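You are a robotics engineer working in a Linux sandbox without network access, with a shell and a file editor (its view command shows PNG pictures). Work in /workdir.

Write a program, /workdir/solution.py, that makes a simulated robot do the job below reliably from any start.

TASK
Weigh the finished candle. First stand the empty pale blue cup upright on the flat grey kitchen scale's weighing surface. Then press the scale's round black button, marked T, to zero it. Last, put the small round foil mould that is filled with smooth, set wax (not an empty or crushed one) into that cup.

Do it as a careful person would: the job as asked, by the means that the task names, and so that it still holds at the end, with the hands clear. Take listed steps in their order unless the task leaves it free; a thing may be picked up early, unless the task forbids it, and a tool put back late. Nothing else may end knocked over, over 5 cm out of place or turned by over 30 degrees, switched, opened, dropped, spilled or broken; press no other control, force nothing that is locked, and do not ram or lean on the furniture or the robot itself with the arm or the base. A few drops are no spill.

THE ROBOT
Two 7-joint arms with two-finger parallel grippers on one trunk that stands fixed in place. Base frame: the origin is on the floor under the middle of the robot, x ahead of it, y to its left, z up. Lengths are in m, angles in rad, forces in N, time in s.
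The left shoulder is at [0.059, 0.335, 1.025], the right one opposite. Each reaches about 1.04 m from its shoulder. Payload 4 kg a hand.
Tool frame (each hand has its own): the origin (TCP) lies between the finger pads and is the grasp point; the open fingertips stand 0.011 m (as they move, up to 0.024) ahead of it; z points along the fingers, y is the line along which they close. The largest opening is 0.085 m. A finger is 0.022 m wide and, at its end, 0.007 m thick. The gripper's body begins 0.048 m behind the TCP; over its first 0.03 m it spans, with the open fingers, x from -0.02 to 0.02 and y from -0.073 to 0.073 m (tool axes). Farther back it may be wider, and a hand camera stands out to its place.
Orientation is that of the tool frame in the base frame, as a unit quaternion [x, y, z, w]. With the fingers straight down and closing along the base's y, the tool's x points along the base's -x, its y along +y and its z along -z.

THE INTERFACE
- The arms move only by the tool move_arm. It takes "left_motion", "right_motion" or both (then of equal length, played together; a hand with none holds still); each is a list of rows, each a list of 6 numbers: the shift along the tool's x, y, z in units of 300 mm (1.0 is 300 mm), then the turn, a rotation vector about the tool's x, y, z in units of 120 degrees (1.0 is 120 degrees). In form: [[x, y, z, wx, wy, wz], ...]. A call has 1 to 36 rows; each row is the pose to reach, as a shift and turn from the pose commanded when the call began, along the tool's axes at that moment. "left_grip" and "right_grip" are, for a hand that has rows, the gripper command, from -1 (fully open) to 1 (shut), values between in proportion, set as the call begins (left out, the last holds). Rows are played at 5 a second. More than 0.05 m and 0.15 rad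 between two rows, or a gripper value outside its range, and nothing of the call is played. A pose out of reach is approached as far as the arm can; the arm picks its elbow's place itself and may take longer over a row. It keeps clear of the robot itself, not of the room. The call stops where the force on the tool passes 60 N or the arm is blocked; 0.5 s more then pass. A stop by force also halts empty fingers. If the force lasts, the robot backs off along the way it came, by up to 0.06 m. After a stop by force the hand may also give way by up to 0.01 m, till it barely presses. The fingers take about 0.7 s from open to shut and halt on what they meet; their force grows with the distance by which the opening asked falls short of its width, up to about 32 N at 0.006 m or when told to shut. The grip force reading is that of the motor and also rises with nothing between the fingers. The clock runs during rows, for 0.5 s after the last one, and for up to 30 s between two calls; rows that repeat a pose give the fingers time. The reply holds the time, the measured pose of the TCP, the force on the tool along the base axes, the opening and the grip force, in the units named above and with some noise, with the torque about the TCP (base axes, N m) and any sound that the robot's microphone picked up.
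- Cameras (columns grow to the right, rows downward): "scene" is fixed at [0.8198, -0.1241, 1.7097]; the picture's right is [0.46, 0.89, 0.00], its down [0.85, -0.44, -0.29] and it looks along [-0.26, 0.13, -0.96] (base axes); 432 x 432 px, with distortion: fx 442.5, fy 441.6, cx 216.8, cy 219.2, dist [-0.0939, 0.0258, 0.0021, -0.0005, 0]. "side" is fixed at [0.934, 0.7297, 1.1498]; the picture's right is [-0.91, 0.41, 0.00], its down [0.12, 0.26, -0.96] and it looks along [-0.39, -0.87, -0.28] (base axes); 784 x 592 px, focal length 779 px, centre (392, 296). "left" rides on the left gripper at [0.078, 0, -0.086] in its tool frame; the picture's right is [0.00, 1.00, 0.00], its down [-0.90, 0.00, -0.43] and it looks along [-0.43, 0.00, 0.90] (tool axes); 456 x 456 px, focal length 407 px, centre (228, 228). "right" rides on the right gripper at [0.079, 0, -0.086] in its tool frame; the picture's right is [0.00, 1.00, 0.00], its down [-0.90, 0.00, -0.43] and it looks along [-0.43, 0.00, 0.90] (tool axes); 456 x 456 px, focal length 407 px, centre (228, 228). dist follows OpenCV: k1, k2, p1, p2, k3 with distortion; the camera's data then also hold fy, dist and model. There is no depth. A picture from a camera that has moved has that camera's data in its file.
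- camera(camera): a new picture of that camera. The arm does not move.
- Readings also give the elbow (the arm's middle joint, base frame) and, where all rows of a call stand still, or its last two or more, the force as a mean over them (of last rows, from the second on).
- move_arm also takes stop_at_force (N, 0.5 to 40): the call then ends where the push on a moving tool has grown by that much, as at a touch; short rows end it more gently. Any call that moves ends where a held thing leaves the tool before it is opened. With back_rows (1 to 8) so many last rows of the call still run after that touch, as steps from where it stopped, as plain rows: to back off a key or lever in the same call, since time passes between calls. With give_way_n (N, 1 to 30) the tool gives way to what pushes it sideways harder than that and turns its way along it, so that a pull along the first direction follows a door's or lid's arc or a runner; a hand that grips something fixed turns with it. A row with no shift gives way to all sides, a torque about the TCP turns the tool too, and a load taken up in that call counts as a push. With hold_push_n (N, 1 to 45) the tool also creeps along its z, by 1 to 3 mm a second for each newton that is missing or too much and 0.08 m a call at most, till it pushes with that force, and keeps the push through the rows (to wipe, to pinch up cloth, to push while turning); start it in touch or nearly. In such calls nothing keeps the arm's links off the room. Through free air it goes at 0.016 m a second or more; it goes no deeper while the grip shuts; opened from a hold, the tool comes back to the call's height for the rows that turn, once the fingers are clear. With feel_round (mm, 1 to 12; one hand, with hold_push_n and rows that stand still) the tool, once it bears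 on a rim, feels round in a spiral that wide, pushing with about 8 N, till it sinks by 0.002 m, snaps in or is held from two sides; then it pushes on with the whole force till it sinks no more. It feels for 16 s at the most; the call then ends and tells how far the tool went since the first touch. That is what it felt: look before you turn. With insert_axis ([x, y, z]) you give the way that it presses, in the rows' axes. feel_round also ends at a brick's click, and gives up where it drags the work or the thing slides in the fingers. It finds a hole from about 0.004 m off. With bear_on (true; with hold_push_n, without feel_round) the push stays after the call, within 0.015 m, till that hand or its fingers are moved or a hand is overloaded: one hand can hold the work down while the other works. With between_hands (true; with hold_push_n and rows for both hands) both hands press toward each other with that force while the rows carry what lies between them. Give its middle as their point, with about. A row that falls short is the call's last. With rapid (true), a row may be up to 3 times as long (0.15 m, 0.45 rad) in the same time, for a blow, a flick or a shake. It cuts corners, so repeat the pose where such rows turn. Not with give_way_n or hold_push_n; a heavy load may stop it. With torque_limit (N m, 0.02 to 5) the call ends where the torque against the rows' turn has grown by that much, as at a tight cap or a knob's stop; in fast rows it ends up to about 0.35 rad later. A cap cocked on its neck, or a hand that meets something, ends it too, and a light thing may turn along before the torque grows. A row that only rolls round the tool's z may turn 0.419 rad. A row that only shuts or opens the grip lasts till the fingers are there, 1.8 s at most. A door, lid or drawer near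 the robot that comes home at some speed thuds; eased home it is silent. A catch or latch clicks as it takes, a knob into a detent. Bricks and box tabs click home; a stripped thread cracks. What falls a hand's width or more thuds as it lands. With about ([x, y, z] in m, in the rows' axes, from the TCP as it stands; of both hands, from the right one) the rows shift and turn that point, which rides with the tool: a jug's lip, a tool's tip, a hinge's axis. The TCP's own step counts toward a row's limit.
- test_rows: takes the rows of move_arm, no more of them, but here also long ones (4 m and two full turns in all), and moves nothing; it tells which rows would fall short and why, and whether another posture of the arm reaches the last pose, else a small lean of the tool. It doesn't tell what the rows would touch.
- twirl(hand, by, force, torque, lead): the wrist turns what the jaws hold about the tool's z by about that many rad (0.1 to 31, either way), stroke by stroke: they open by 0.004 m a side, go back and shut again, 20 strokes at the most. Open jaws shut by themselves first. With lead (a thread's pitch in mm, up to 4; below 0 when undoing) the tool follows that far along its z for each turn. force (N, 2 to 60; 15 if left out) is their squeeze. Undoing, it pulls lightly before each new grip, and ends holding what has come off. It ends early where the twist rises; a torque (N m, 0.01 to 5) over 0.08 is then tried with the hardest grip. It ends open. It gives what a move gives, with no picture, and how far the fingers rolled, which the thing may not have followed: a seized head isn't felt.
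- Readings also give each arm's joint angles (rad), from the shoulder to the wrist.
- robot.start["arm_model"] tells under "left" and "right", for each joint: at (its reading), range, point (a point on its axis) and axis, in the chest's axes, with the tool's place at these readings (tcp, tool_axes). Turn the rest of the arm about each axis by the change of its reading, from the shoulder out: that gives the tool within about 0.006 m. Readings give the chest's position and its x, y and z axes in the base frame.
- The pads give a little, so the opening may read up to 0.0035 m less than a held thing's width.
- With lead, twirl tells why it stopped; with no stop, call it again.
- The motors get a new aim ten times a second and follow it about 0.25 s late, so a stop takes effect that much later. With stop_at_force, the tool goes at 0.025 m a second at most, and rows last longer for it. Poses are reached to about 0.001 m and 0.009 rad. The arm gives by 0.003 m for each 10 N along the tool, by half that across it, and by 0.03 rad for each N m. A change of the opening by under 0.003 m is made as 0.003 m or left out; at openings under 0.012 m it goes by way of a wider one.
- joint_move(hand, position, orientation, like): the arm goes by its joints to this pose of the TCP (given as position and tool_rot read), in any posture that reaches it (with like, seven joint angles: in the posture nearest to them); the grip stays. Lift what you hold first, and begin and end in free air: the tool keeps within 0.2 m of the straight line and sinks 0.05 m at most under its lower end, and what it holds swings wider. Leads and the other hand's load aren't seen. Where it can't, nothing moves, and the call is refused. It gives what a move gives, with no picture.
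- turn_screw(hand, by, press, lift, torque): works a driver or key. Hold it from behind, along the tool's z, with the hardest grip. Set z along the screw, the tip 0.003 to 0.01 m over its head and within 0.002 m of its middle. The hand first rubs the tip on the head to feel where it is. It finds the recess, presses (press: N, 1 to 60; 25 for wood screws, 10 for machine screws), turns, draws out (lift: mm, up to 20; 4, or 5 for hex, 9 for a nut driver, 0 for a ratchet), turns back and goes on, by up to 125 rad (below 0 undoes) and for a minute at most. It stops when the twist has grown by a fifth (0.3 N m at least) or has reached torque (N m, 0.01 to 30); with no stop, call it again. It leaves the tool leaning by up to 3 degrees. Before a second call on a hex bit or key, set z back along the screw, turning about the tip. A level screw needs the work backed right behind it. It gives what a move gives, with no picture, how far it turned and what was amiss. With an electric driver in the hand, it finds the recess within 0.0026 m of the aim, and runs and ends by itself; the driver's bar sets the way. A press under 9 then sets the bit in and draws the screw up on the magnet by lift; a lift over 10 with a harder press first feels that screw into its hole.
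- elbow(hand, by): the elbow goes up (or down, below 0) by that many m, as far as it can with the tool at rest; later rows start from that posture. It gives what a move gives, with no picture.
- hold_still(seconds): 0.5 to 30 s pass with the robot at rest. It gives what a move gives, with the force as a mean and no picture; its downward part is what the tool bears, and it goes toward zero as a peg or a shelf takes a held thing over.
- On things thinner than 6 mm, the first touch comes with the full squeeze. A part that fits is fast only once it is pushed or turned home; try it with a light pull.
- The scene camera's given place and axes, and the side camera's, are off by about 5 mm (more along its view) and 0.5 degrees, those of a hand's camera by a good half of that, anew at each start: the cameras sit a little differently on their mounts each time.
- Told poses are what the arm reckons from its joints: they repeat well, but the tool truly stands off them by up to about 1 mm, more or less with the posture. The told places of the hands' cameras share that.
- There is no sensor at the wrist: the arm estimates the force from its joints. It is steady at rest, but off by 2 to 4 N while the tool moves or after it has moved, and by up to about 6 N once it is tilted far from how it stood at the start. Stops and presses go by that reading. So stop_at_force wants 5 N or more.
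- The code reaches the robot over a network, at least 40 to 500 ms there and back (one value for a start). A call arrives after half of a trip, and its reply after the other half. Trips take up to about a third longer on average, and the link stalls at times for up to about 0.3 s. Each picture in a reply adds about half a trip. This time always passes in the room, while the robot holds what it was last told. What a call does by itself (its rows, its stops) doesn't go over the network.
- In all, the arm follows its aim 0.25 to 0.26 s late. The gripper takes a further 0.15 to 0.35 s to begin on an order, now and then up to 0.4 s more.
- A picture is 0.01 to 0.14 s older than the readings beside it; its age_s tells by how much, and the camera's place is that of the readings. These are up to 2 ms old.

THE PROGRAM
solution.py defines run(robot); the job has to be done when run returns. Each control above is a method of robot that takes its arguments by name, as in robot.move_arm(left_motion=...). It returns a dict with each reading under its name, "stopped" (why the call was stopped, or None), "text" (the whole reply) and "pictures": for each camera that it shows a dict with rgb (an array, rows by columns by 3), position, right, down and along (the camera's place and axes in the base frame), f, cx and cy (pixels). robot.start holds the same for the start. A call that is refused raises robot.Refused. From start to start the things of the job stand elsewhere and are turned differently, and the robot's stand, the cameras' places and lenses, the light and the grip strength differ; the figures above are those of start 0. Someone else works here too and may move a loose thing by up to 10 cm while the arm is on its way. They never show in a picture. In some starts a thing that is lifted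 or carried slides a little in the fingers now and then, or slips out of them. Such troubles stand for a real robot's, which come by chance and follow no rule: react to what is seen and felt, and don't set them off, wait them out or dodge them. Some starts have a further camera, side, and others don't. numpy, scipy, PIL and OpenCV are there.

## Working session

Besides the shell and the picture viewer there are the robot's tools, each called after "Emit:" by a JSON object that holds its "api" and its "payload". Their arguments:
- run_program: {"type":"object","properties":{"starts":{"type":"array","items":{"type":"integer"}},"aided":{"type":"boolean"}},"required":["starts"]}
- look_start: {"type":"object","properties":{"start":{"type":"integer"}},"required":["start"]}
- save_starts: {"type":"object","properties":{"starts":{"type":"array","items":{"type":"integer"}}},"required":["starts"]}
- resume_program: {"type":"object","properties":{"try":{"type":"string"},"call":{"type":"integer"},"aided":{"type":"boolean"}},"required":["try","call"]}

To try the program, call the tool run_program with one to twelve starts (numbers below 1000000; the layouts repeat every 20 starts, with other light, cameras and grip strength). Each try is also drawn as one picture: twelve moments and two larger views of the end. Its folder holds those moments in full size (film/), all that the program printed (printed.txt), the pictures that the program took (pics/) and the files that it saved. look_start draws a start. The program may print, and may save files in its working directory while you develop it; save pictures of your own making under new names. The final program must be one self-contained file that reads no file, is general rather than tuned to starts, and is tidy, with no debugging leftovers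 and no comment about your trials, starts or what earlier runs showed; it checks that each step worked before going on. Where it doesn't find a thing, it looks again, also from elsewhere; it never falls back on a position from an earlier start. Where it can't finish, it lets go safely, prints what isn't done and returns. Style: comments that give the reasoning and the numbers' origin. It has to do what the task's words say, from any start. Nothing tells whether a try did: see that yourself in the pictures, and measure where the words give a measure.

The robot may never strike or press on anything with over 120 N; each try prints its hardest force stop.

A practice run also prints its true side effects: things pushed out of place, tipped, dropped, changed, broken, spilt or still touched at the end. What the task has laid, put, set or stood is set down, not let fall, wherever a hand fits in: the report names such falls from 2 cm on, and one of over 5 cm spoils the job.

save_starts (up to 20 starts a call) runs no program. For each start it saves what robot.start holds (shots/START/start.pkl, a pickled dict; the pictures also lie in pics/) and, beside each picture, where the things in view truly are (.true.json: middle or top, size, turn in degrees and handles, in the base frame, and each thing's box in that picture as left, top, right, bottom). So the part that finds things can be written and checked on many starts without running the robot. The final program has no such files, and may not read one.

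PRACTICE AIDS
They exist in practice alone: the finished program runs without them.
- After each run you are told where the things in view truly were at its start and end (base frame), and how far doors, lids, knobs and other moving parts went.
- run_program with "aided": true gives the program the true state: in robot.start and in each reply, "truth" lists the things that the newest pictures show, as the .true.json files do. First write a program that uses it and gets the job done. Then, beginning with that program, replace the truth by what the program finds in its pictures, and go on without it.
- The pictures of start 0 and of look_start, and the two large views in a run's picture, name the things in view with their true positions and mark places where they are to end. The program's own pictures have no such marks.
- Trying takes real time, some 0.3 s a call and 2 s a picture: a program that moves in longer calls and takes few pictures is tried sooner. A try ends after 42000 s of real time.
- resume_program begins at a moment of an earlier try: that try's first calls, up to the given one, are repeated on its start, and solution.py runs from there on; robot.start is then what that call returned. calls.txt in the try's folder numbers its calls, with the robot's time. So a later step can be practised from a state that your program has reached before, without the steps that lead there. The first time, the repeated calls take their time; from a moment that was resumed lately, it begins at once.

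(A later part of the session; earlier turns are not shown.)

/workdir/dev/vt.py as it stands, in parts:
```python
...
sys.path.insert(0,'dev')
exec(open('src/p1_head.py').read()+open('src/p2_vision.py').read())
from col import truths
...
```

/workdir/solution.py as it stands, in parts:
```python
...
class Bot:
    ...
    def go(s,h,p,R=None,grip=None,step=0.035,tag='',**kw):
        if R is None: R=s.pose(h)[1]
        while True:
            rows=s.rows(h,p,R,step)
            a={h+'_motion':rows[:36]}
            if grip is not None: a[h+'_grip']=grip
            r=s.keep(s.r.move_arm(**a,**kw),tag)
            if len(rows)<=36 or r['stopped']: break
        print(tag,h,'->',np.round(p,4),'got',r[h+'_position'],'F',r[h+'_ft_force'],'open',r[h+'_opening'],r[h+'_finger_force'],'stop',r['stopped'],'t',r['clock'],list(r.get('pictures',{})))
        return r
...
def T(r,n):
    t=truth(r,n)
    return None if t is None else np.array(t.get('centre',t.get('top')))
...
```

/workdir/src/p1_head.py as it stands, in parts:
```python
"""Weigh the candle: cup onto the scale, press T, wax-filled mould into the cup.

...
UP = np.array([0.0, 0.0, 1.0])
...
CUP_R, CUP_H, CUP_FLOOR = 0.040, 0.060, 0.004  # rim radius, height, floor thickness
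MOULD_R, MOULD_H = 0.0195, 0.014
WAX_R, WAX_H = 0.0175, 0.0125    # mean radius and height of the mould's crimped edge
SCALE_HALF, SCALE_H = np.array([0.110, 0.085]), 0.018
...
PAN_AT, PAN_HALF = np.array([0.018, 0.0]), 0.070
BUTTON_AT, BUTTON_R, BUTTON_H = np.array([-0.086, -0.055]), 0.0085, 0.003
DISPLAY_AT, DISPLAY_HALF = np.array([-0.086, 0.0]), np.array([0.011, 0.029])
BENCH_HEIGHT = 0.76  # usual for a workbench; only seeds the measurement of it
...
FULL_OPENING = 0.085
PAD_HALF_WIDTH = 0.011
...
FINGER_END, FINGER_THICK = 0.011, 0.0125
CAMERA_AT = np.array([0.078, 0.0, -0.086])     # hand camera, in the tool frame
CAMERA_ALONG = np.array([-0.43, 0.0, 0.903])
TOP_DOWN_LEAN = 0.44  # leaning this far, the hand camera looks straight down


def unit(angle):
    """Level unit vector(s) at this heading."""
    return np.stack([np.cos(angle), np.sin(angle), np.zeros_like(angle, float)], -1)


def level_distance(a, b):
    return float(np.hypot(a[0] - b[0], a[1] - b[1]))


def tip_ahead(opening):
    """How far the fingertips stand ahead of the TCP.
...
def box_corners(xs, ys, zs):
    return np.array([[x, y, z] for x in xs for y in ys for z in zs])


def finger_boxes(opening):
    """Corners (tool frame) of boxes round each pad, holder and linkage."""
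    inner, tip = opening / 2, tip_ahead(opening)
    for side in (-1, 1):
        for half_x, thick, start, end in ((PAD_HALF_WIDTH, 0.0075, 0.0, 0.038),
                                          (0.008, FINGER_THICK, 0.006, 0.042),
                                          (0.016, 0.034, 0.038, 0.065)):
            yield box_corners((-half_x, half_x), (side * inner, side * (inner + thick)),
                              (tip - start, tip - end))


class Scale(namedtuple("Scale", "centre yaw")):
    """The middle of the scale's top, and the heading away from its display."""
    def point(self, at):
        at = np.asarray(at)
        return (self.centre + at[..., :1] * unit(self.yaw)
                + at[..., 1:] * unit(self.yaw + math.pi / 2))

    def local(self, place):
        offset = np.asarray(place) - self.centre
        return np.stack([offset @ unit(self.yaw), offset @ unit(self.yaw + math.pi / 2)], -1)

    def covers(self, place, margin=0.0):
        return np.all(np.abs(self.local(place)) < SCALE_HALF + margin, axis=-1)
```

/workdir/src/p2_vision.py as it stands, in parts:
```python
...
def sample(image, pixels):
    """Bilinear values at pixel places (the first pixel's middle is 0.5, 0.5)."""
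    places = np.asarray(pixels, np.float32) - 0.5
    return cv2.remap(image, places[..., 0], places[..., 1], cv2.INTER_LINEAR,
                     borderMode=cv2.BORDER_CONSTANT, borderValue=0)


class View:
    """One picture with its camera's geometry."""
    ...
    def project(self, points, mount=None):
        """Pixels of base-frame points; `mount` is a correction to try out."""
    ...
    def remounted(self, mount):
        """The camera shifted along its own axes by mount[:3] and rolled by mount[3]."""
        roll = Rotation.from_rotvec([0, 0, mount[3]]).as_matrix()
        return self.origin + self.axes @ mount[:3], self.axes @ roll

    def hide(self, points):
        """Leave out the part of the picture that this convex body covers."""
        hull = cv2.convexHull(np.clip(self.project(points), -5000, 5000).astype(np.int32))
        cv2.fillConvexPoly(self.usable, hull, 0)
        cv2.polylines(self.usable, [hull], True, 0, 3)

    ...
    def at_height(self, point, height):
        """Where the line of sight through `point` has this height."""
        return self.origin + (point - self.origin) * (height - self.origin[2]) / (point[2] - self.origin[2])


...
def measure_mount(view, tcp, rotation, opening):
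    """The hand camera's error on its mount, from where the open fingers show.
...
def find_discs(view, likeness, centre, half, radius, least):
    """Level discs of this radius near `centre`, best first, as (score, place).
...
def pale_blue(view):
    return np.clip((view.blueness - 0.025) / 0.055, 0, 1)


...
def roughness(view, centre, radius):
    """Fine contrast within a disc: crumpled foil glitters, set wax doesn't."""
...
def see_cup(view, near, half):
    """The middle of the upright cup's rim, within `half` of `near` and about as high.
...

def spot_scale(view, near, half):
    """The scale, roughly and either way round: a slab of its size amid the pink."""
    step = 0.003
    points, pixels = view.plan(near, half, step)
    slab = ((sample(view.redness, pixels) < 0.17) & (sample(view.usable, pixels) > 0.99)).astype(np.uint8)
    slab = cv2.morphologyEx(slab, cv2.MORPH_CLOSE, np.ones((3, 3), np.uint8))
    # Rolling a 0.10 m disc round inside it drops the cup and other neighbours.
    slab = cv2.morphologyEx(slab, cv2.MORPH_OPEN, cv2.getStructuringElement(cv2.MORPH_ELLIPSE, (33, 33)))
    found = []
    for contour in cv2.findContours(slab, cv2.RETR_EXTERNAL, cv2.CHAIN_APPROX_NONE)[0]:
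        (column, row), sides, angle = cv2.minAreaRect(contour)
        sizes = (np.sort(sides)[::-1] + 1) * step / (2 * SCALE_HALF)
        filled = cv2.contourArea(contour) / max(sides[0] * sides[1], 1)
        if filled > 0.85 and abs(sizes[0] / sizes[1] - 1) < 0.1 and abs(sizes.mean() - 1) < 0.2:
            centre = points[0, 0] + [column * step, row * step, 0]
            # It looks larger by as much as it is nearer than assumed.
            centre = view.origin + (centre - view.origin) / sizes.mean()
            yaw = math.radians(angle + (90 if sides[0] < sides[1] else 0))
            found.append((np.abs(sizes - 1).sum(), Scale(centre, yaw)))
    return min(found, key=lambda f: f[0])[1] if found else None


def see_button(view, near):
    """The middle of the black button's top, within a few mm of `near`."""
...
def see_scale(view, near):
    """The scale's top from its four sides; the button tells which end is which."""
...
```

View /workdir/dev/z.png

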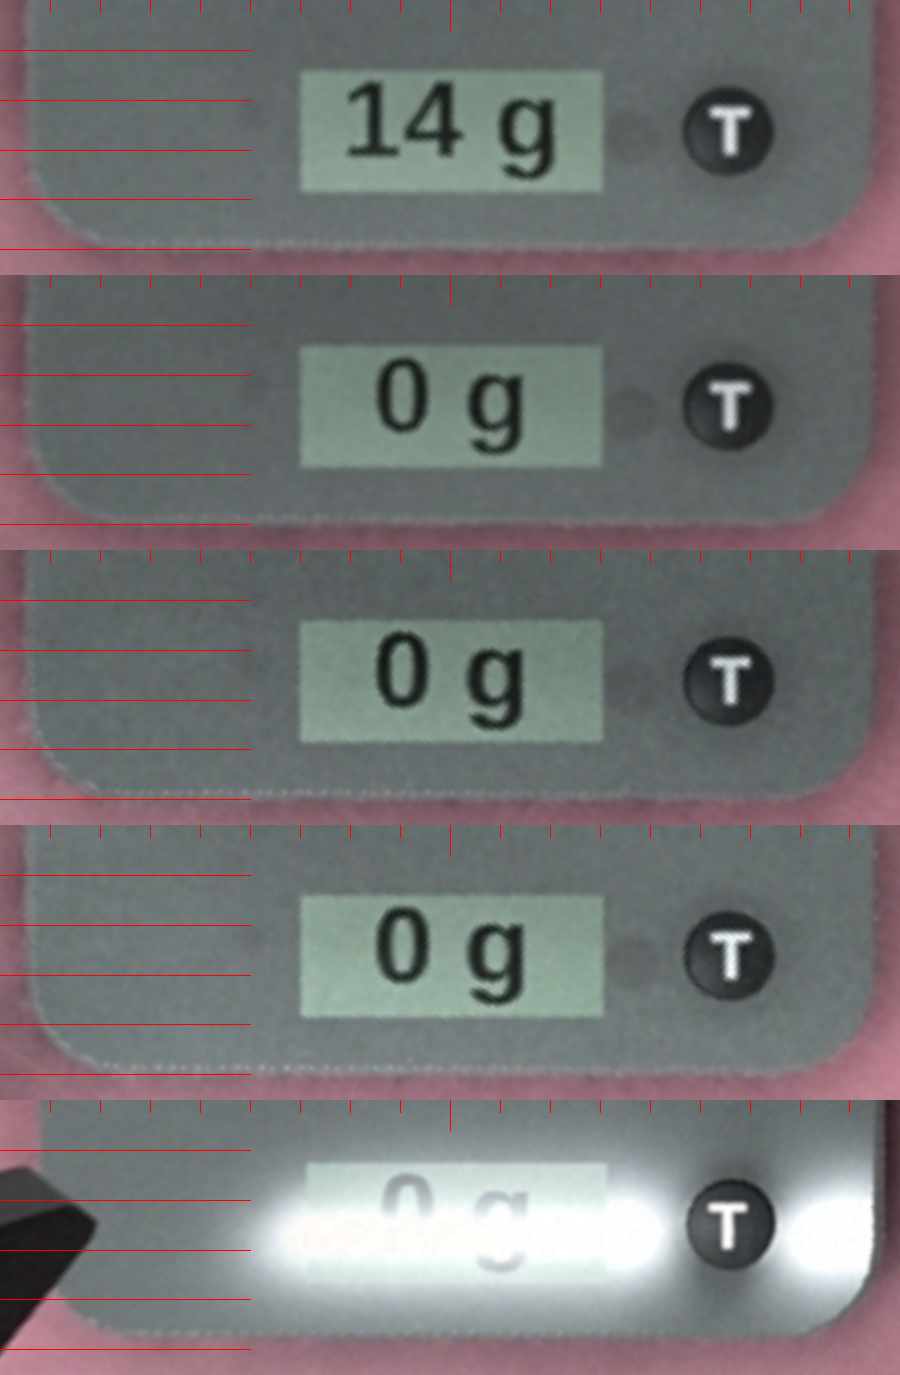

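```bash
cd /workdir; python - <<'EOF'
s=open('src/p1_head.py').read()
s=s.replace('np.array([-0.086, -0.055]), 0.0085, 0.003','np.array([-0.086, -0.055]), 0.009, 0.003')
s=s.replace('np.array([0.011, 0.029])','np.array([0.012, 0.030])')
s=s.replace('''TOP_DOWN_LEAN = 0.44  # leaning this far, the hand camera looks straight down
''','''TOP_DOWN_LEAN = 0.44  # leaning this far, the hand camera looks straight down
WRIST_BACK = 0.31     # from the TCP back to the wrist joint
ARM_SPAN = 0.72       # shoulder to wrist, 15 mm short of a straight elbow
''')
open('src/p1_head.py','w').write(s)
s=open('src/p2_vision.py').read()
s+='''

def reads_zero(view, scale):
    """Whether the display says "0 g"; None where glare or a finger makes it unreadable."""
    step = 0.0004
    down, across = (np.arange(half - 0.0012, 0.0012 - half, -step) for half in DISPLAY_HALF)
    pixels = view.project(scale.point(DISPLAY_AT + np.stack(np.meshgrid(down, across, indexing="ij"), -1)))
    light = cv2.GaussianBlur(sample(view.grey, pixels), (0, 0), 1)
    ink, paper, brightest = np.percentile(light, [3, 60, 98])
    if sample(view.usable, pixels).min() < 0.99 or ink > 0.7 * paper or brightest > 1.35 * paper:
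        return None
    contours, nesting = cv2.findContours((light < (ink + paper) / 2).astype(np.uint8),
                                         cv2.RETR_CCOMP, cv2.CHAIN_APPROX_SIMPLE)
    boxes = [cv2.boundingRect(contour) for contour in contours]
    # Characters are 15 mm tall. Only a 0 has a hole of over half its height.
    characters = sorted((box, i) for i, box in enumerate(boxes)
                        if nesting[0, i, 3] < 0 and box[3] * step > 0.010)
    if len(characters) < 2:
        return None
    (_, _, _, height), first = characters[0]
    return len(characters) == 2 and any(box[3] > 0.55 * height for i, box in enumerate(boxes)
                                        if nesting[0, i, 3] == first)
'''
open('src/p2_vision.py','w').write(s)
EOF
cat > src/p3_hand.py <<'EOF'


# ======================================================================
# Moving
# ======================================================================

class Upset(Exception):
    """A step went wrong; a fresh look will tell how to go on."""


def downward(heading, lean):
    """Tool axes with the tips leaning toward `heading` and the camera on that far side.

    The fingers close along a level line, so an upright round thing stays upright.
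    """
    x = unit(heading) * math.cos(lean) + UP * math.sin(lean)
    z = unit(heading) * math.sin(lean) - UP * math.cos(lean)
    return np.column_stack([x, np.cross(z, x), z])


class Hand:
    """One arm with its gripper and camera, moved in base-frame terms."""

    def __init__(self, robot, side):
        self.robot, self.side, self.reply = robot, side, robot.start
        model = robot.start["arm_model"][side]
        self.shoulder = robot.start["chest position"] + model["point"][1] @ np.array(robot.start["chest axes"])
        self.roll_sense = np.sign(np.dot(model["axis"][6], model["tool_axes"][2]))
        self.asked = FULL_OPENING
        self.mount, self.neutral = None, 0.02
        self.prepare(robot.start["pictures"][side])

    def reading(self, name):
        return np.array(self.reply[f"{self.side}_{name}"])

    @property
    def position(self):
        return self.reading("position")

    @property
    def rotation(self):
        return Rotation.from_quat(self.reading("tool_rot")).as_matrix()

    @property
    def opening(self):
        return float(self.reading("opening"))

    def holds(self):
        """Empty fingers reach the opening asked to within 0.6 mm."""
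        return self.opening > self.asked + 0.0012

    def prepare(self, picture):
        """A view with the mount's error taken out and the fingers masked."""
        view = View(picture, self.neutral)
        self.neutral = view.neutral
        if self.mount is None and self.opening > FULL_OPENING - 0.002:
            self.mount = measure_mount(view, self.position, self.rotation, self.opening)
        if self.mount is not None:
            view.origin, view.axes = view.remounted(self.mount)
        for box in finger_boxes(self.opening):
            view.hide(self.position + box @ self.rotation.T)
        return view

    def look(self):
        return self.prepare(self.robot.camera(camera=self.side)["pictures"][self.side])

    def play(self, rows, opening=None, **stops):
        """Play rows of tool-frame shifts (m) and turns (rad); tells why they stopped early."""
        order = {f"{self.side}_motion": (np.array(rows) / ([0.3] * 3 + [math.radians(120)] * 3)).tolist()}
        if opening is not None:
            self.asked = opening
            order[f"{self.side}_grip"] = 1 - 2 * opening / FULL_OPENING
        self.reply = self.robot.move_arm(**order, **stops)
        return self.reply["stopped"]

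    def grip(self, opening):
        self.play(np.zeros((3, 6)), opening)

    def nudge(self, shift):
        """A step from the pose last commanded, so that steps add up against resistance."""
        return self.play([[*(shift @ self.rotation), 0, 0, 0]])

    def glide(self, position, rotation, step, opening=None, **stops):
        """One straight move, eased in and out, of at most `step` a row."""
        shift = (position - self.position) @ self.rotation
        turn = Rotation.from_matrix(self.rotation.T @ rotation).as_rotvec()
        # Easing makes the middle rows 1.5 times the mean. A call has 36 rows, of
        # which the last two stand still to let the arm catch up.
        count = 1.5 * max(np.linalg.norm(shift) / step, np.linalg.norm(turn) / 0.12)
        count = int(np.clip(math.ceil(count), 1, 34))
        phase = np.minimum(np.arange(1, count + 3) / count, 1)
        return self.play(np.outer(phase ** 2 * (3 - 2 * phase), [*shift, *turn]), opening, **stops)

    def go(self, position, rotation=None, step=0.04, opening=None, within=0.003, **stops):
        """Move through free air and make sure of having arrived."""
        rotation = self.rotation if rotation is None else rotation
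        for _ in range(3):
            stopped = self.glide(position, rotation, step, opening, **stops)
            if stopped:
                raise Upset(f"the move was stopped: {stopped}")
            if np.linalg.norm(position - self.position) < within:
                return
            opening = None
        if np.linalg.norm(position - self.position) > within + 0.002:
            raise Upset("the hand doesn't reach its place")

    def back_off(self, distance, step=0.02, opening=None):
        """Withdraw along the fingers: that never needs more reach."""
        self.go(self.position - distance * self.rotation[:, 2], step=step, opening=opening, within=0.01)

    def facing(self, *places, swing=0.0):
        """A grip heading away from the shoulder, or `swing` off that, for the first place."""
        heading = math.atan2(*(places[0] - self.shoulder)[1::-1]) + swing
        return downward(heading, self.lean_for(heading, places))

    def lean_for(self, heading, places):
        """The lean that gives a view from straight above, or more if the reach needs it."""
        for lean in np.arange(TOP_DOWN_LEAN, 0.9, 0.02):
            wrists = np.array(places) - WRIST_BACK * downward(heading, lean)[:, 2]
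            if np.linalg.norm(wrists - self.shoulder, axis=1).max() < ARM_SPAN:
                break
        return lean

    def look_from_above(self, place, distance):
        """Open the fingers and centre the camera on `place` from this far."""
        rotation = self.facing(place)
        self.go(place - rotation @ (CAMERA_AT + distance * CAMERA_ALONG), rotation,
                opening=FULL_OPENING, within=0.02)
        return self.look()

    def turn_camera_outward(self):
        """Half a roll, toward the middle of the last joint's range.

        On the near side the camera would dip toward the table as the hand leans.
        """
        if self.rotation[0, 0] < 0:
            roll = -math.pi * self.roll_sense * np.sign(self.reading("joint angles")[6])
            self.play([[0, 0, 0, 0, 0, roll * k / 11] for k in range(1, 12)])

    def park(self):
        """Hang in front of the own shoulder, short of the table and off the fixed camera's view of it."""
        place = self.shoulder + [0.29, 0.12 * np.sign(self.shoulder[1]), 0.08]
        self.go(place, downward(0.0 if self.rotation[0, 0] > 0 else math.pi, 0.0), within=0.05)
EOF
cat > src/p4_job.py <<'EOF'


# ======================================================================
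# The job
# ======================================================================

# `see` finds the circle of this radius that lies `top` above the thing's foot.
# `narrow` is the opening in which the fingers come down round it, `hold` the
# one asked for to hold it: just under its width, as both things are flimsy.
Thing = namedtuple("Thing", "name see radius top narrow hold")
CUP = Thing("cup", see_cup, CUP_R, CUP_H, FULL_OPENING, 0.073)
MOULD = Thing("wax-filled mould", see_mould, WAX_R, WAX_H, 0.052, 0.036)

TOUCH = 8.0           # the force reading wanders by up to 4 N while the arm moves
CARRY_GAP = 0.012     # a carried thing passes this far above the scale's top
MOULD_TIP_H = 0.0085  # fingertips above the mould's foot: high, so that it reaches deep into the cup
HOLDER_DEPTH = 0.018  # at this depth the cup's taper leaves the finger holders 1 mm a side


class Job:
    def __init__(self, robot):
        self.robot = robot
        self.hands = [Hand(robot, side) for side in ("left", "right")]
        self.hand = None
        self.scale = None
        self.table = BENCH_HEIGHT
        self.table_measured = False
        self.last_seen = {}
        self.cup = None  # the middle of its rim, while it stands on the weighing surface
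        self.tared = self.filled = False

    # ---- Finding things ----

    def scene(self):
        return View(self.robot.camera(camera="scene")["pictures"]["scene"])

    def support(self, place):
        """The height of what a thing at this place stands on."""
        return self.table + (SCALE_H if self.scale.covers(place) else 0.0)

    def scene_hints(self, view, thing):
        centre = np.array([*self.scale.centre[:2], self.table + thing.top])
        return [place for _, place in find_discs(view, pale_blue(view), centre, 0.5, thing.radius, 0.45)]

    def begin(self):
        """Clear the fixed camera's view, and take the hand on the side where the things stand."""
        for hand in self.hands:
            hand.park()
        ahead = np.array([0.65, 0.0, BENCH_HEIGHT + SCALE_H])  # the middle of what the arms reach
        view = self.scene()
        self.scale = spot_scale(view, ahead, 0.7) or Scale(ahead, 0.0)
        hints = [place for thing in (CUP, MOULD) for place in self.scene_hints(view, thing)[:1]]
        on_left = sum(place[1] - self.scale.centre[1] for place in hints) >= 0
        self.hand = self.hands[0 if on_left else 1]
        self.hand.turn_camera_outward()

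    def sweep(self, height):
        """Places that tile the reachable table for the hand camera."""
        for x, ys in ((0.58, (-0.3, -0.1, 0.1, 0.3)), (0.76, (0.3, 0.1, -0.1, -0.3))):
            for y in ys:
                place = np.array([x, y, height])
                if level_distance(place, self.hand.shoulder) < 0.92:
                    yield place

    def views_of_scale(self):
        """Views from above in which the scale is measured anew; glare moves with the camera."""
        offsets = np.array([[-0.02, 0, 0], [-0.02, 0.06, 0], [-0.07, 0, 0], [-0.02, -0.06, 0]])
        for place in [*(self.scale.centre + offsets), *self.sweep(self.scale.centre[2])]:
            view = self.hand.look_from_above(place, 0.37)
            scale = see_scale(view, place)
            if scale is not None:
                if not self.table_measured:
                    self.table = scale.centre[2] - SCALE_H
                self.scale = scale
                yield view

    def spot(self, thing, view, near, half):
        """The thing's place in this view, whether it stands on the table or on the scale."""
        place = thing.see(view, np.array([*near[:2], self.support(near) + thing.top]), half)
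        if place is not None and self.support(place) != self.support(near):
            near = view.at_height(place, self.support(place) + thing.top)
            place = thing.see(view, near, 0.01)
        if place is not None:
            self.last_seen[thing.name] = place
        return place

    def hints(self, thing):
        """Where to look for it: where it last was, what the fixed camera offers, everywhere."""
        if thing.name in self.last_seen:
            yield self.last_seen[thing.name]
        self.hand.park()
        yield from self.scene_hints(self.scene(), thing)[:3]
        yield from self.sweep(self.table + thing.top)

    def find(self, thing):
        for hint in self.hints(thing):
            if level_distance(hint, self.hand.shoulder) < 0.98:
                place = self.spot(thing, self.hand.look_from_above(hint, 0.32), hint, 0.15)
                if place is not None:
                    return place
        raise Upset(f"the {thing.name} isn't to be seen")

    def inspect(self):
        """Look at the scale and note which steps hold at present."""
        for view in self.views_of_scale():
            rim = see_cup(view, self.scale.point(PAN_AT) + CUP_H * UP, 0.10)
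            if rim is None or np.abs(self.scale.local(rim) - PAN_AT).max() > PAN_HALF - CUP_R:
                self.cup, self.tared, self.filled = None, False, False
                return
            self.cup = self.last_seen[CUP.name] = rim
            self.zero = reads_zero(view, self.scale)
            self.filled = cup_holds_mould(view, rim)
            if self.zero is not None:
                return
        raise Upset("the scale isn't to be seen")

    # ---- Picking up ----

    def grasp_point(self, thing, place, rotation):
        if thing is CUP:
            # The pads then cover the rim and the top 2 cm of the wall.
            return place + 0.010 * rotation[:, 2]
        return place + (MOULD_TIP_H - WAX_H) * UP - tip_ahead(2 * MOULD_R) * rotation[:, 2]

    def room(self, thing, place, rotation):
        """The least gap between the hand at this grasp and the scale or the cup on it."""
        corners = np.array([*finger_boxes(thing.narrow), *HAND_BOXES])
        between = (corners[:, :, None] + corners[:, None]) / 2  # corners and points midway between them
        points = self.grasp_point(thing, place, rotation) + between.reshape(-1, 3) @ rotation.T
        gaps = [np.ones(len(points))]
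        if not self.scale.covers(place):
            beside = (np.abs(self.scale.local(points)) - SCALE_HALF).max(axis=1)
            gaps.append(np.maximum(beside, points[:, 2] - self.table - SCALE_H))
        if thing is MOULD:
            above = points[:, 2] - self.cup[2]
            beside = np.hypot(*(points - self.cup).T[:2]) - CUP_R - CUP_TAPER * np.minimum(above, 0)
            gaps.append(np.maximum(beside, above))
        return np.min(gaps)

    def choose_grip(self, thing, place):
        """The grip nearest to straight out from the shoulder that leaves the hand room."""
        hand, pan = self.hand, self.scale.point(PAN_AT) + 0.10 * UP
        least_lean = hand.lean_for(hand.heading_to(pan), pan)
        choices = []
        for swing in np.arange(-1.5, 1.51, 0.15):
            heading = hand.heading_to(place) + swing
            lean = max(least_lean, hand.lean_for(heading, place + 0.02 * UP))
            rotation = downward(heading, lean)
            if lean < MOST_LEAN:
                merit = min(self.room(thing, place, rotation), 0.008) - 0.001 * abs(swing) - 0.01 * lean
                choices.append((merit, lean, rotation))
        if not choices:
            raise Upset(f"the {thing.name} is out of reach")
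        return max(choices, key=lambda choice: choice[0])[1:]

    def pick(self, thing):
        """Grip it; returns its place and the hand's lean."""
        hand, place = self.hand, self.find(thing)
        lean, rotation = self.choose_grip(thing, place)
        # Hover and correct until two close looks agree: it may be pushed meanwhile.
        for look in range(8):
            hand.go(self.grasp_point(thing, place, rotation) - 0.06 * rotation[:, 2], rotation)
            seen = self.spot(thing, hand.look(), place, 0.06)
            if seen is None or level_distance(seen, place) > 0.025:
                raise Upset(f"the {thing.name} has been moved")
            shift, place = level_distance(seen, place), seen
            if look > 0 and shift < 0.0015:
                break
        else:
            raise Upset(f"the {thing.name} doesn't stand still")
        if thing is CUP:
            # Its rim, seen from 0.15 m, is the best measure of the table's height.
            self.table += place[2] - CUP_H - self.support(place)
            self.table_measured = True
        hand.go(self.grasp_point(thing, place, rotation), rotation, 0.01, thing.narrow,
                within=0.0008, stop_at_force=TOUCH)
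        seen = self.spot(thing, hand.look(), place, 0.02)
        if seen is None or level_distance(seen, place) > 0.003:
            raise Upset(f"the {thing.name} isn't between the fingers")
        hand.grip(thing.hold)
        if not hand.holds():
            raise Upset(f"the fingers missed the {thing.name}")
        self.held = thing
        return seen, lean

    def carry(self, position, rotation=None, step=0.025, **options):
        """Move with a thing in the hand, noting where to look for it if it's lost."""
        try:
            self.hand.go(position, rotation, step, **options)
        finally:
            self.last_seen[self.held.name] = self.hand.position * [1, 1, 0] + (self.table + self.held.top) * UP
        if not self.hand.holds():
            raise Upset(f"the {self.held.name} slipped out")

    # ---- The three steps ----

    def stand_cup(self):
        hand = self.hand
        rim, lean = self.pick(CUP)
        goal = np.array([*self.scale.point(PAN_AT)[:2], self.table + SCALE_H + CUP_H])
        rim_in_hand = (rim - hand.position) @ hand.rotation
        self.carry(hand.position - (goal[2] + CARRY_GAP - rim[2]) / math.cos(lean) * hand.rotation[:, 2], step=0.01)
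        rotation = downward(hand.heading_to(goal), lean)
        self.carry(goal + CARRY_GAP * UP - rotation @ rim_in_hand, rotation)
        # It may have slid in the fingers on the way.
        rim = hand.position + hand.rotation @ rim_in_hand
        seen = see_cup(hand.look(), rim, 0.015)
        # Too little force arises to feel the foot land, so go 1.5 mm past that:
        # the tapered cup then merely rides up in the fingers.
        hand.glide(hand.position + goal - (rim if seen is None else seen) - 0.0015 * UP, rotation, 0.003,
                   stop_at_force=TOUCH)
        hand.grip(FULL_OPENING)
        self.held = None
        self.last_seen[CUP.name] = goal
        hand.back_off(0.07, 0.015)

    def press_tare(self):
        hand, button = self.hand, self.scale.point(BUTTON_AT)
        button[2] = self.table + SCALE_H + BUTTON_H
        rotation = hand.facing(button + 0.03 * UP)
        # The leaning fingers touch with the near corner of their tips.
        corner = rotation @ [0.002 - PAD_HALF_WIDTH, 0, tip_ahead(0.0)]
        hand.go(button - corner - 0.05 * rotation[:, 2], rotation)
        seen = see_button(hand.look(), button)
        if seen is None:
            raise Upset("the button isn't to be seen")
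        hand.grip(0.0)
        hand.go(seen - corner + 0.004 * UP, rotation, 0.015, within=0.001)
        # It clicks halfway down its 2 mm. The arm yields 0.3 mm for each N, so
        # 1 mm steps add 3 N each; one more after the click presses it home.
        at_rest, clicked = hand.reading("ft_force")[2], False
        for _ in range(24):
            stopped = hand.nudge(-0.001 * UP)
            if clicked or stopped or hand.reading("ft_force")[2] - at_rest > 45:
                break
            clicked = "click" in str(hand.reply.get("heard"))
        hand.go(hand.position + 0.02 * UP, step=0.01, within=0.03)
        hand.back_off(0.07)
        self.inspect()
        self.tared = self.cup is not None and self.zero
        if not self.tared:
            raise Upset("the display doesn't read zero")

    def put_mould(self):
        hand = self.hand
        wax, lean = self.pick(MOULD)
        foot_below_tcp = hand.position[2] - (wax[2] - WAX_H)
        low = self.table + SCALE_H + CARRY_GAP + foot_below_tcp
        high = self.cup[2] + CARRY_GAP + foot_below_tcp
        self.carry(hand.position - (low - hand.position[2]) / math.cos(lean) * hand.rotation[:, 2], step=0.01)
        # Stay low, where a slip does no harm, till the hand's side nears the cup.
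        rotation = downward(hand.heading_to(self.cup), lean)
        distance = level_distance(hand.position, self.cup)
        if distance > 0.15:
            near = self.cup + (hand.position - self.cup) * 0.14 / distance
            self.carry(np.array([*near[:2], low]), rotation)
            self.carry(np.array([*near[:2], high]), step=0.02)
        else:
            self.carry(hand.position - (high - low) / math.cos(lean) * hand.rotation[:, 2], step=0.02)

        def release_point(rim):
            # Leaning, the holders come nearest to the rim behind them: hence 2 mm forward.
            holder = rim - HOLDER_DEPTH * UP + 0.002 * unit(hand.heading_to(self.cup))
            return holder - (tip_ahead(2 * MOULD_R) - FINGER_END) * rotation[:, 2]

        def above(point, height):
            return point - (height - point[2]) / math.cos(lean) * rotation[:, 2]

        for look in range(6):
            self.carry(above(release_point(self.cup), high), rotation, within=0.001)
            rim = see_cup(hand.look(), self.cup, 0.02)
            if rim is None:
                raise Upset("the cup has been moved")
            shift, self.cup = level_distance(rim, self.cup), rim
            if look > 0 and shift < 0.001:
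                break
        self.carry(above(release_point(self.cup), release_point(self.cup)[2] + 0.008), rotation, 0.01, within=0.0007)
        hand.glide(release_point(self.cup), rotation, 0.004, stop_at_force=TOUCH)
        for _ in range(4):
            # Open by just 1 mm a side. Closing again tells whether it has gone,
            # and frees the holders, which might otherwise lift the cup.
            hand.grip(2 * MOULD_R + 0.001)
            hand.grip(MOULD.hold)
            if not hand.holds():
                break
            hand.nudge(-0.003 * rotation[:, 2])
        else:
            raise Upset("the fingers can't open in the cup")
        self.held = None
        hand.grip(0.028)
        hand.back_off(0.07, 0.012)

    # ---- The whole ----

    def let_go(self):
        """Set down whatever the hand still holds, and rise clear."""
        hand = self.hand
        if self.held is not None and hand.holds():
            hand.glide(hand.position - 0.1 * UP, hand.rotation, 0.005, stop_at_force=5)
        hand.grip(max(hand.opening, self.held.narrow if self.held else 0.0) if hand.holds() else hand.asked)
        self.held = None
        lack = self.table + 0.13 - hand.position[2]
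        if lack > 0:
            hand.glide(hand.position + lack / hand.rotation[2, 2] * hand.rotation[:, 2], hand.rotation, 0.02)

    def not_done(self):
        steps = ((self.cup is not None, "standing the cup on the scale"), (self.tared, "zeroing the scale"),
                 (self.filled, "putting the mould into the cup"))
        return [step for done, step in steps if not done]

    def work(self):
        self.held = None
        self.begin()
        fresh = False
        for _ in range(14):
            try:
                if not fresh:
                    self.inspect()
                fresh = False
                if not self.not_done():
                    break
                if self.cup is None:
                    self.stand_cup()
                elif not self.tared:
                    self.press_tare()
                    fresh = True
                else:
                    self.put_mould()
            except Upset as upset:
                print(f"Looking again, as {upset}.")
                self.let_go()
        self.hand.park()


def run(robot):
    job = Job(robot)
    job.work()
    print("Not done: " + "; ".join(job.not_done()) + "." if job.not_done() else "Done.")
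EOF
python - <<'EOF'
s=open('/workdir/src/p3_hand.py').read()
a=s.index('    def facing('); b=s.index('    def look_from_above')
s=s[:a]+'''    def heading_to(self, place):
        """Straight out from the shoulder, along which a lean adds most reach."""
        return math.atan2(*(place - self.shoulder)[1::-1])

    def lean_for(self, heading, place):
        """The lean that gives a view from straight above, or more if the reach needs it."""
        lean = TOP_DOWN_LEAN
        while lean < MOST_LEAN and np.linalg.norm(
                place - WRIST_BACK * downward(heading, lean)[:, 2] - self.shoulder) > ARM_SPAN:
            lean += 0.02
        return lean

    def facing(self, place):
        heading = self.heading_to(place)
        return downward(heading, self.lean_for(heading, place))

'''+s[b:]
open('/workdir/src/p3_hand.py','w').write(s)
s=open('/workdir/src/p1_head.py').read()
s=s.replace('''WRIST_BACK =''','''MOST_LEAN = 0.8       # any more, and the gripper's body nears the cup's rim
WRIST_BACK =''')
s=s.replace('''MOULD_R, MOULD_H''','''CUP_TAPER = 0.13                               # radius lost for each m of depth
MOULD_R, MOULD_H''')
s=s.replace('''def finger_boxes(''','''# The gripper's body and its camera, in the tool frame.
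HAND_BOXES = (box_corners((-0.03, 0.03), (-0.06, 0.06), (-0.048, -0.09)),
              box_corners((0.055, 0.10), (-0.022, 0.022), (-0.075, -0.115)))


def finger_boxes(''')
open('/workdir/src/p1_head.py','w').write(s)
s=open('/workdir/src/p2_vision.py').read()
s=s.replace('''def spot_scale(''','''def cup_holds_mould(view, rim):
    """The empty cup's floor is plain; the mould's foil edge glitters on it."""
    return roughness(view, rim + (CUP_FLOOR + WAX_H - CUP_H) * UP, 0.024) > 0.05


def spot_scale(''')
open('/workdir/src/p2_vision.py','w').write(s)
EOF
cat > dev/tap.py <<'EOF'


# ---------------- development wrapper ----------------
import pickle as _pickle, sys as _sys, traceback as _tb
_run = run
class _Tap:
    def __init__(s, robot):
        s.r = robot; s.start = robot.start; s.Refused = robot.Refused; s.log = [('start', {}, robot.start)]
    def __getattr__(s, name):
        f = getattr(s.r, name)
        def call(**k):
            fr = _sys._getframe(1); st = []
            while fr and fr.f_code.co_name != 'run':
                if fr.f_code.co_name not in ('play', 'glide', 'call'): st.append(fr.f_code.co_name)
                fr = fr.f_back
            tag = '/'.join(st[::-1][1:])
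            r = f(**k); s.log.append((tag, k, r))
            if name == 'move_arm':
                h = 'left' if 'left_motion' in k else 'right'
                g = k.get(h + '_grip')
                print(f"{len(s.log)-1:3d} t{r['clock']:.1f} {tag} {h[0]} n{len(k[h+'_motion'])} p{r[h+'_position']} F{r[h+'_ft_force']} w{r[h+'_opening']} {r[h+'_finger_force']}",
                      '' if g is None else f'ask {(1-g)*0.0425:.4f}', r['stopped'] or '', r.get('heard') or '')
            else:
                t = r.get('truth') or []
                if isinstance(t, dict): t = t['things']
                print(f"{len(s.log)-1:3d} {tag} {name} {k}", *[(x['name'][:8], x['centre'], x['tilt']) for x in t if x['name'] in ('weighing cup', 'wax-filled foil mould')])
            return r
        return call
def _spy(name):
    f = globals()[name]
    def g(*a, **k):
        r = f(*a, **k); print('      ', name, np.round(r, 4) if isinstance(r, (np.ndarray, float)) else (np.round(r.centre, 4), round(r.yaw, 3)) if isinstance(r, Scale) else r); return r
    globals()[name] = g
for _n in ('see_cup', 'see_mould', 'see_scale', 'see_button', 'reads_zero', 'roughness', 'measure_mount'): _spy(_n)
CUP = CUP._replace(see=see_cup); MOULD = MOULD._replace(see=see_mould)
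def run(robot):
    t = _Tap(robot)
    try: _run(t)
    except Exception: _tb.print_exc(file=_sys.stdout)
    finally: _pickle.dump(t.log, open('log.pkl', 'wb'))
EOF
cat > dev/mk.sh <<'EOF'
#!/bin/bash
# mk.sh [dev [extra.py]]
cd /workdir; cat src/p1_head.py src/p2_vision.py src/p3_hand.py src/p4_job.py > solution.py
if [ "$1" = dev ]; then cat $2 dev/tap.py >> solution.py < /dev/null; fi
python -m pyflakes solution.py 2>/dev/null; python -c "import ast;ast.parse(open('solution.py').read())"; wc -l solution.py
EOF
chmod +x dev/mk.sh; dev/mk.sh dev
```

```text
933 solution.py
```

Emit:
{"api": "run_program", "payload": {"starts": [1,2,3], "aided": true}}

```text
start 1: the program ran to its end; ended at 139 s after 84 calls; force stops 0; side effects: none; picture: runs/008_start1/film.png
truly, at the start (base frame, m): weighing cup middle [0.681, 0.292, 0.794], turned 6.0 degrees; kitchen scale pan top [0.718, -0.05, 0.782], turned -90.0 degrees; kitchen scale tare button middle [0.614, -0.105, 0.783], slid to -0.0 (shut 0.0, open 0.002); wax-filled foil mould middle [0.568, 0.192, 0.771], turned 153.0 degrees; sponge middle [0.6, -0.28, 0.78]; kitchen scale middle [0.7, -0.05, 0.773], turned -90.0 degrees; foil mould middle [0.614, 0.395, 0.767], turned 58.0 degrees
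truly, at the end (base frame, m): weighing cup middle [0.719, -0.049, 0.812], turned -19.0 degrees; kitchen scale pan top [0.718, -0.05, 0.782], turned -90.0 degrees; kitchen scale tare button middle [0.614, -0.105, 0.783], slid to -0.0 (shut 0.0, open 0.002); wax-filled foil mould middle [0.725, -0.053, 0.793], turned 139.0 degrees; steel spoon middle [0.529, 0.627, 0.769], turned -89.0 degrees; foil mould middle [0.614, 0.395, 0.767], turned 58.0 degrees; cooling tray middle [0.62, -0.52, 0.772], turned -94.0 degrees; sponge middle [0.6, -0.28, 0.78]
truly, parts that move: kitchen scale tare button slides from 0 (shut) to 2 (open) mm: -0 at the start, -0 to 2 on the way, -0 at the end; upper organiser drawer slides from 0 (shut) to 85 (open) mm: 0 at the start, 0 to 0 on the way, 0 at the end
 see_mould [0.5606 0.1365 0.7759]
 64 t105.8 put_mould/pick/grip l n3 p[0.5524, 0.1397, 0.792] F[0.0, -1.1, 2.0] w0.0388 18.4 ask 0.0360  
 65 t108.3 put_mould/carry/go l n7 p[0.5391, 0.1455, 0.8216] F[0.3, -2.0, -0.8] w0.0388 18.8   
 66 t110.8 put_mould/carry/go l n10 p[0.6251, 0.0529, 0.8229] F[-1.3, 1.0, 1.6] w0.0388 19.1   
 67 t112.8 put_mould/carry/go l n7 p[0.625, 0.0539, 0.8824] F[0.3, -0.7, 1.2] w0.0388 18.8   
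 68 t115.1 put_mould/carry/go l n9 p[0.6977, -0.0364, 0.8826] F[-1.0, -0.9, 1.0] w0.0388 18.9   
 69 put_mould/look camera {'camera': 'left'} ('weighing', [0.72, -0.05, 0.812], 0) ('wax-fill', [0.705, -0.041, 0.862], 1)
       see_cup [ 0.7205 -0.0494  0.8416]
 70 t116.4 put_mould/carry/go l n3 p[0.6981, -0.0374, 0.8834] F[-1.9, -1.2, 0.9] w0.0388 18.6   
 71 t117.5 put_mould/carry/go l n3 p[0.6982, -0.0362, 0.883] F[-0.8, -1.7, 1.8] w0.0388 19.2   
 72 put_mould/look camera {'camera': 'left'} ('weighing', [0.72, -0.05, 0.812], 0) ('wax-fill', [0.706, -0.041, 0.862], 1)
       see_cup [ 0.7203 -0.0494  0.8418]
 73 t120.0 put_mould/carry/go l n9 p[0.7144, -0.0459, 0.8413] F[-0.2, -0.3, 3.0] w0.0388 19.3   
 74 t121.7 put_mould l n6 p[0.718, -0.0479, 0.8329] F[0.6, -1.1, 2.3] w0.0388 19.5   
 75 t122.9 put_mould/grip l n3 p[0.7184, -0.0481, 0.8336] F[1.1, -1.9, 2.8] w0.0396 0.1 ask 0.0400  
 76 t124.6 put_mould/grip l n3 p[0.7182, -0.048, 0.8333] F[0.9, -1.8, 2.1] w0.0388 18.9 ask 0.0360  
 77 t125.3 put_mould/nudge l n1 p[0.717, -0.0478, 0.8362] F[0.4, -1.2, 1.1] w0.0388 18.8   
 78 t126.5 put_mould/grip l n3 p[0.7172, -0.0478, 0.8357] F[1.0, -0.4, 0.9] w0.0384 0.1 ask 0.0400  
 79 t127.6 put_mould/grip l n3 p[0.7172, -0.0478, 0.8358] F[1.1, -0.5, 0.7] w0.0352 0.1 ask 0.0360  
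 80 t129.0 put_mould/grip l n3 p[0.7172, -0.0478, 0.8358] F[1.0, -0.5, 0.7] w0.0284 0.1 ask 0.0280  
 81 t131.7 put_mould/back_off/go l n11 p[0.6909, -0.0328, 0.8994] F[-0.8, 0.9, 2.4] w0.0284 0.0   
 82 t133.9 inspect/views_of_scale/look_from_above/go l n8 p[0.6535, -0.0331, 1.0388] F[-0.9, 0.5, 1.4] w0.0852 0.1 ask 0.0850  
 83 inspect/views_of_scale/look_from_above/look camera {'camera': 'left'} ('weighing', [0.719, -0.049, 0.812], 0) ('wax-fill', [0.725, -0.053, 0.793], 0)
       see_button [ 0.6151 -0.1046  0.783 ]
       see_scale (array([ 0.7009, -0.0499,  0.78  ]), np.float64(0.003))
       see_cup [ 0.7194 -0.0482  0.8425]
       reads_zero False
       roughness 0.084
 84 t139.3 park/go l n24 p[0.3557, 0.4477, 1.1043] F[-0.5, -1.1, 0.4] w0.0852 0.0   
Done.

start 2: the program ran to its end; ended at 124 s after 68 calls; force stops 0; side effects: none; picture: runs/008_start2/film.png
truly, at the start (base frame, m): weighing cup middle [0.783, 0.236, 0.794], turned 92.0 degrees; kitchen scale pan top [0.718, -0.05, 0.782], turned -90.0 degrees; kitchen scale tare button middle [0.614, -0.105, 0.783], slid to -0.0 (shut 0.0, open 0.002); wax-filled foil mould middle [0.543, 0.053, 0.771], turned 123.0 degrees; foil mould middle [0.614, 0.395, 0.767], turned 58.0 degrees; sponge middle [0.6, -0.28, 0.78]; foil mould middle [0.691, 0.405, 0.767], turned -81.0 degrees; kitchen scale middle [0.7, -0.05, 0.773], turned -90.0 degrees; foil mould middle [0.689, 0.447, 0.767], turned -119.0 degrees; foil mould middle [0.727, 0.464, 0.767], turned 138.0 degrees
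truly, at the end (base frame, m): weighing cup middle [0.717, -0.051, 0.812], turned 70.0 degrees; kitchen scale pan top [0.718, -0.05, 0.782], turned -90.0 degrees; kitchen scale tare button middle [0.614, -0.105, 0.783], slid to -0.0 (shut 0.0, open 0.002); wax-filled foil mould middle [0.724, -0.054, 0.793], turned 123.0 degrees; steel spoon middle [0.529, 0.627, 0.769], turned -89.0 degrees; foil mould middle [0.614, 0.395, 0.767], turned 58.0 degrees; cooling tray middle [0.62, -0.52, 0.772], turned -94.0 degrees; sponge middle [0.6, -0.28, 0.78]
truly, parts that move: kitchen scale tare button slides from 0 (shut) to 2 (open) mm: -0 at the start, -0 to 1.3 on the way, -0 at the end; upper organiser drawer slides from 0 (shut) to 85 (open) mm: 0 at the start, 0 to 0 on the way, 0 at the end; lower organiser drawer slides from 0 (shut) to 85 (open) mm: 0 at the start, 0 to 0 on the way, 0 at the end
    see_mould [0.5441 0.0534 0.7768]
 49 t91.0 put_mould/pick/go l n11 p[0.5355, 0.0581, 0.7925] F[0.2, 0.8, 0.3] w0.0524 0.1 ask 0.0520  
 50 put_mould/pick/look camera {'camera': 'left'} ('weighing', [0.718, -0.05, 0.812], 0) ('wax-fill', [0.543, 0.053, 0.771], 0)
       roughness 0.0178
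       see_mould [0.5432 0.0535 0.7768]
 51 t92.8 put_mould/pick/grip l n3 p[0.5356, 0.0581, 0.7929] F[0.3, 1.0, 0.6] w0.0384 17.7 ask 0.0360  
 52 t94.8 put_mould/carry/go l n7 p[0.5237, 0.065, 0.8225] F[0.3, 1.8, 0.0] w0.0384 17.1   
 53 t97.0 put_mould/carry/go l n8 p[0.5976, 0.0219, 0.8232] F[-1.0, 0.4, -1.0] w0.0384 17.7   
 54 t99.0 put_mould/carry/go l n7 p[0.5977, 0.0211, 0.8844] F[-0.6, 0.8, -1.1] w0.0384 17.7   
 55 t101.4 put_mould/carry/go l n9 p[0.6966, -0.0372, 0.8842] F[-0.9, 1.0, 0.1] w0.0384 17.5   
 56 put_mould/look camera {'camera': 'left'} ('weighing', [0.718, -0.05, 0.812], 0) ('wax-fill', [0.705, -0.042, 0.862], 0)
       see_cup [ 0.7182 -0.0504  0.8432]
 57 t102.7 put_mould/carry/go l n3 p[0.6966, -0.0372, 0.8844] F[-1.0, 1.0, 0.1] w0.0384 17.3   
 58 put_mould/look camera {'camera': 'left'} ('weighing', [0.718, -0.05, 0.812], 0) ('wax-fill', [0.705, -0.042, 0.862], 0)
       see_cup [ 0.7183 -0.0504  0.843 ]
 59 t105.2 put_mould/carry/go l n9 p[0.7119, -0.0474, 0.8418] F[-1.1, 0.3, -0.5] w0.0384 16.8   
 60 t106.4 put_mould/carry/go l n3 p[0.7127, -0.0466, 0.8427] F[-0.9, 1.0, -0.4] w0.0384 17.3   
 61 t108.2 put_mould l n6 p[0.716, -0.0499, 0.8348] F[-1.1, 0.4, -0.7] w0.0384 17.8   
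 62 t109.4 put_mould/grip l n3 p[0.716, -0.0499, 0.8357] F[-0.5, 0.4, 0.5] w0.04 0.0 ask 0.0400  
 63 t111.5 put_mould/grip l n3 p[0.7158, -0.0499, 0.8354] F[-1.5, 0.3, 0.0] w0.0367 0.2 ask 0.0360  
 64 t113.1 put_mould/grip l n3 p[0.7158, -0.0499, 0.8354] F[-1.5, 0.3, 0.1] w0.0281 0.1 ask 0.0280  
 65 t115.9 put_mould/back_off/go l n11 p[0.6904, -0.0347, 0.8983] F[0.1, 1.4, -0.8] w0.0281 0.0   
 66 t118.3 inspect/views_of_scale/look_from_above/go l n8 p[0.6535, -0.0339, 1.0404] F[-0.3, -0.3, -0.2] w0.0848 0.0 ask 0.0850  
 67 inspect/views_of_scale/look_from_above/look camera {'camera': 'left'} ('weighing', [0.717, -0.051, 0.812], 0) ('wax-fill', [0.724, -0.054, 0.793], 0)
       see_button [ 0.615  -0.1046  0.7839]
       see_scale (array([ 0.7009, -0.0502,  0.7809]), np.float64(0.001))
       see_cup [ 0.7177 -0.0504  0.8437]
       reads_zero False
       roughness 0.0817
 68 t123.8 park/go l n24 p[0.3496, 0.4557, 1.1058] F[-0.1, 0.7, -0.2] w0.0848 0.1   
Done.

start 3: the program ran to its end; ended at 135 s after 77 calls; force stops 0; side effects: none; picture: runs/008_start3/film.png
truly, at the start (base frame, m): weighing cup middle [0.657, 0.268, 0.794], turned -157.0 degrees; kitchen scale pan top [0.718, -0.05, 0.782], turned -90.0 degrees; kitchen scale tare button middle [0.614, -0.105, 0.783], slid to -0.0 (shut 0.0, open 0.002); wax-filled foil mould middle [0.664, 0.111, 0.771], turned -145.0 degrees; foil mould middle [0.614, 0.395, 0.767], turned 58.0 degrees; foil mould middle [0.691, 0.405, 0.767], turned -81.0 degrees; foil mould middle [0.689, 0.447, 0.767], turned -119.0 degrees; foil mould middle [0.727, 0.464, 0.767], turned 138.0 degrees; foil mould middle [0.672, 0.555, 0.767], turned -69.0 degrees; sponge middle [0.6, -0.28, 0.78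]; foil mould middle [0.649, 0.601, 0.767], turned 129.0 degrees; foil mould middle [0.716, 0.541, 0.767], turned 56.0 degrees; steel spoon middle [0.529, 0.627, 0.769], turned -89.0 degrees; foil mould middle [0.748, 0.5, 0.767], turned 19.0 degrees; foil mould middle [0.704, 0.581, 0.767], turned -87.0 degrees; tabbed wick middle [0.8, 0.43, 0.765], turned 155.0 degrees
truly, at the end (base frame, m): weighing cup middle [0.717, -0.049, 0.812], turned -166.0 degrees; kitchen scale pan top [0.718, -0.05, 0.782], turned -90.0 degrees; kitchen scale tare button middle [0.614, -0.105, 0.783], slid to -0.0 (shut 0.0, open 0.002); wax-filled foil mould middle [0.722, -0.053, 0.793], turned -150.0 degrees; steel spoon middle [0.529, 0.627, 0.769], turned -89.0 degrees; foil mould middle [0.614, 0.395, 0.767], turned 58.0 degrees; cooling tray middle [0.62, -0.52, 0.772], turned -94.0 degrees; sponge middle [0.6, -0.28, 0.78]
truly, parts that move: kitchen scale tare button slides from 0 (shut) to 2 (open) mm: -0 at the start, -0 to 1.2 on the way, -0 at the end; upper organiser drawer slides from 0 (shut) to 85 (open) mm: 0 at the start, 0 to 0 on the way, 0 at the end; lower organiser drawer slides from 0 (shut) to 85 (open) mm: 0 at the start, 0 to 0 on the way, 0 at the end
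mould [0.6647 0.1116 0.7774]
 57 t101.6 put_mould/pick/grip l n3 p[0.6556, 0.1139, 0.7929] F[0.4, -0.1, -0.2] w0.0387 17.8 ask 0.0360  
 58 t103.6 put_mould/carry/go l n7 p[0.6422, 0.1187, 0.8235] F[0.1, 0.4, -1.5] w0.0387 17.3   
 59 t105.1 put_mould/carry/go l n5 p[0.6613, 0.0778, 0.823] F[-0.2, 0.9, -1.7] w0.0387 17.4   
 60 t107.1 put_mould/carry/go l n7 p[0.661, 0.0775, 0.8835] F[-0.6, 0.9, -0.9] w0.0387 16.8   
 61 t109.7 put_mould/carry/go l n10 p[0.6967, -0.0371, 0.883] F[-0.7, 0.6, -1.2] w0.0387 17.7   
 62 put_mould/look camera {'camera': 'left'} ('weighing', [0.718, -0.05, 0.812], 0) ('wax-fill', [0.704, -0.042, 0.86], 0)
       see_cup [ 0.7196 -0.0502  0.8435]
 63 t111.0 put_mould/carry/go l n3 p[0.6983, -0.0376, 0.8839] F[-0.3, 1.2, -1.3] w0.0387 17.2   
 64 put_mould/look camera {'camera': 'left'} ('weighing', [0.718, -0.05, 0.812], 0) ('wax-fill', [0.706, -0.043, 0.862], 0)
       see_cup [ 0.7194 -0.0504  0.8433]
 65 t113.4 put_mould/carry/go l n9 p[0.7136, -0.0463, 0.8428] F[0.1, 0.2, -0.4] w0.0387 17.2   
 66 t114.6 put_mould/carry/go l n3 p[0.7139, -0.0474, 0.8429] F[0.8, -0.2, -0.9] w0.0387 17.4   
 67 t116.3 put_mould l n6 p[0.7174, -0.0494, 0.8355] F[0.2, -0.5, -0.6] w0.0387 17.1   
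 68 t117.5 put_mould/grip l n3 p[0.7174, -0.0494, 0.8358] F[0.5, 0.0, 0.4] w0.0413 0.0 ask 0.0400  
 69 t119.1 put_mould/grip l n3 p[0.7173, -0.0493, 0.8355] F[0.4, 0.3, -0.1] w0.0387 17.8 ask 0.0360  
 70 t119.8 put_mould/nudge l n1 p[0.7163, -0.0489, 0.8381] F[0.8, 0.1, -0.4] w0.0387 18.0   
 71 t121.8 put_mould/grip l n3 p[0.7165, -0.0487, 0.838] F[0.0, -0.9, -0.7] w0.04 0.1 ask 0.0400  
 72 t123.2 put_mould/grip l n3 p[0.7166, -0.0488, 0.8381] F[0.3, -0.9, -0.5] w0.036 0.0 ask 0.0360  
 73 t124.7 put_mould/grip l n3 p[0.7165, -0.0488, 0.838] F[0.2, -0.9, -0.4] w0.028 0.1 ask 0.0280  
 74 t127.5 put_mould/back_off/go l n11 p[0.6908, -0.0335, 0.9023] F[0.0, -0.7, -1.1] w0.028 0.1   
 75 t129.7 inspect/views_of_scale/look_from_above/go l n8 p[0.6532, -0.0336, 1.0396] F[-0.3, 0.1, -1.0] w0.0853 0.0 ask 0.0850  
 76 inspect/views_of_scale/look_from_above/look camera {'camera': 'left'} ('weighing', [0.717, -0.049, 0.812], 0) ('wax-fill', [0.722, -0.053, 0.793], 0)
       see_button [ 0.6149 -0.1047  0.7843]
       see_scale (array([ 0.7009, -0.05  ,  0.7813]), np.float64(0.002))
       see_cup [ 0.7172 -0.0485  0.8439]
       reads_zero False
       roughness 0.1088
 77 t135.2 park/go l n24 p[0.3517, 0.4535, 1.1059] F[-0.4, -1.8, -0.2] w0.0853 0.1   
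Done.
```

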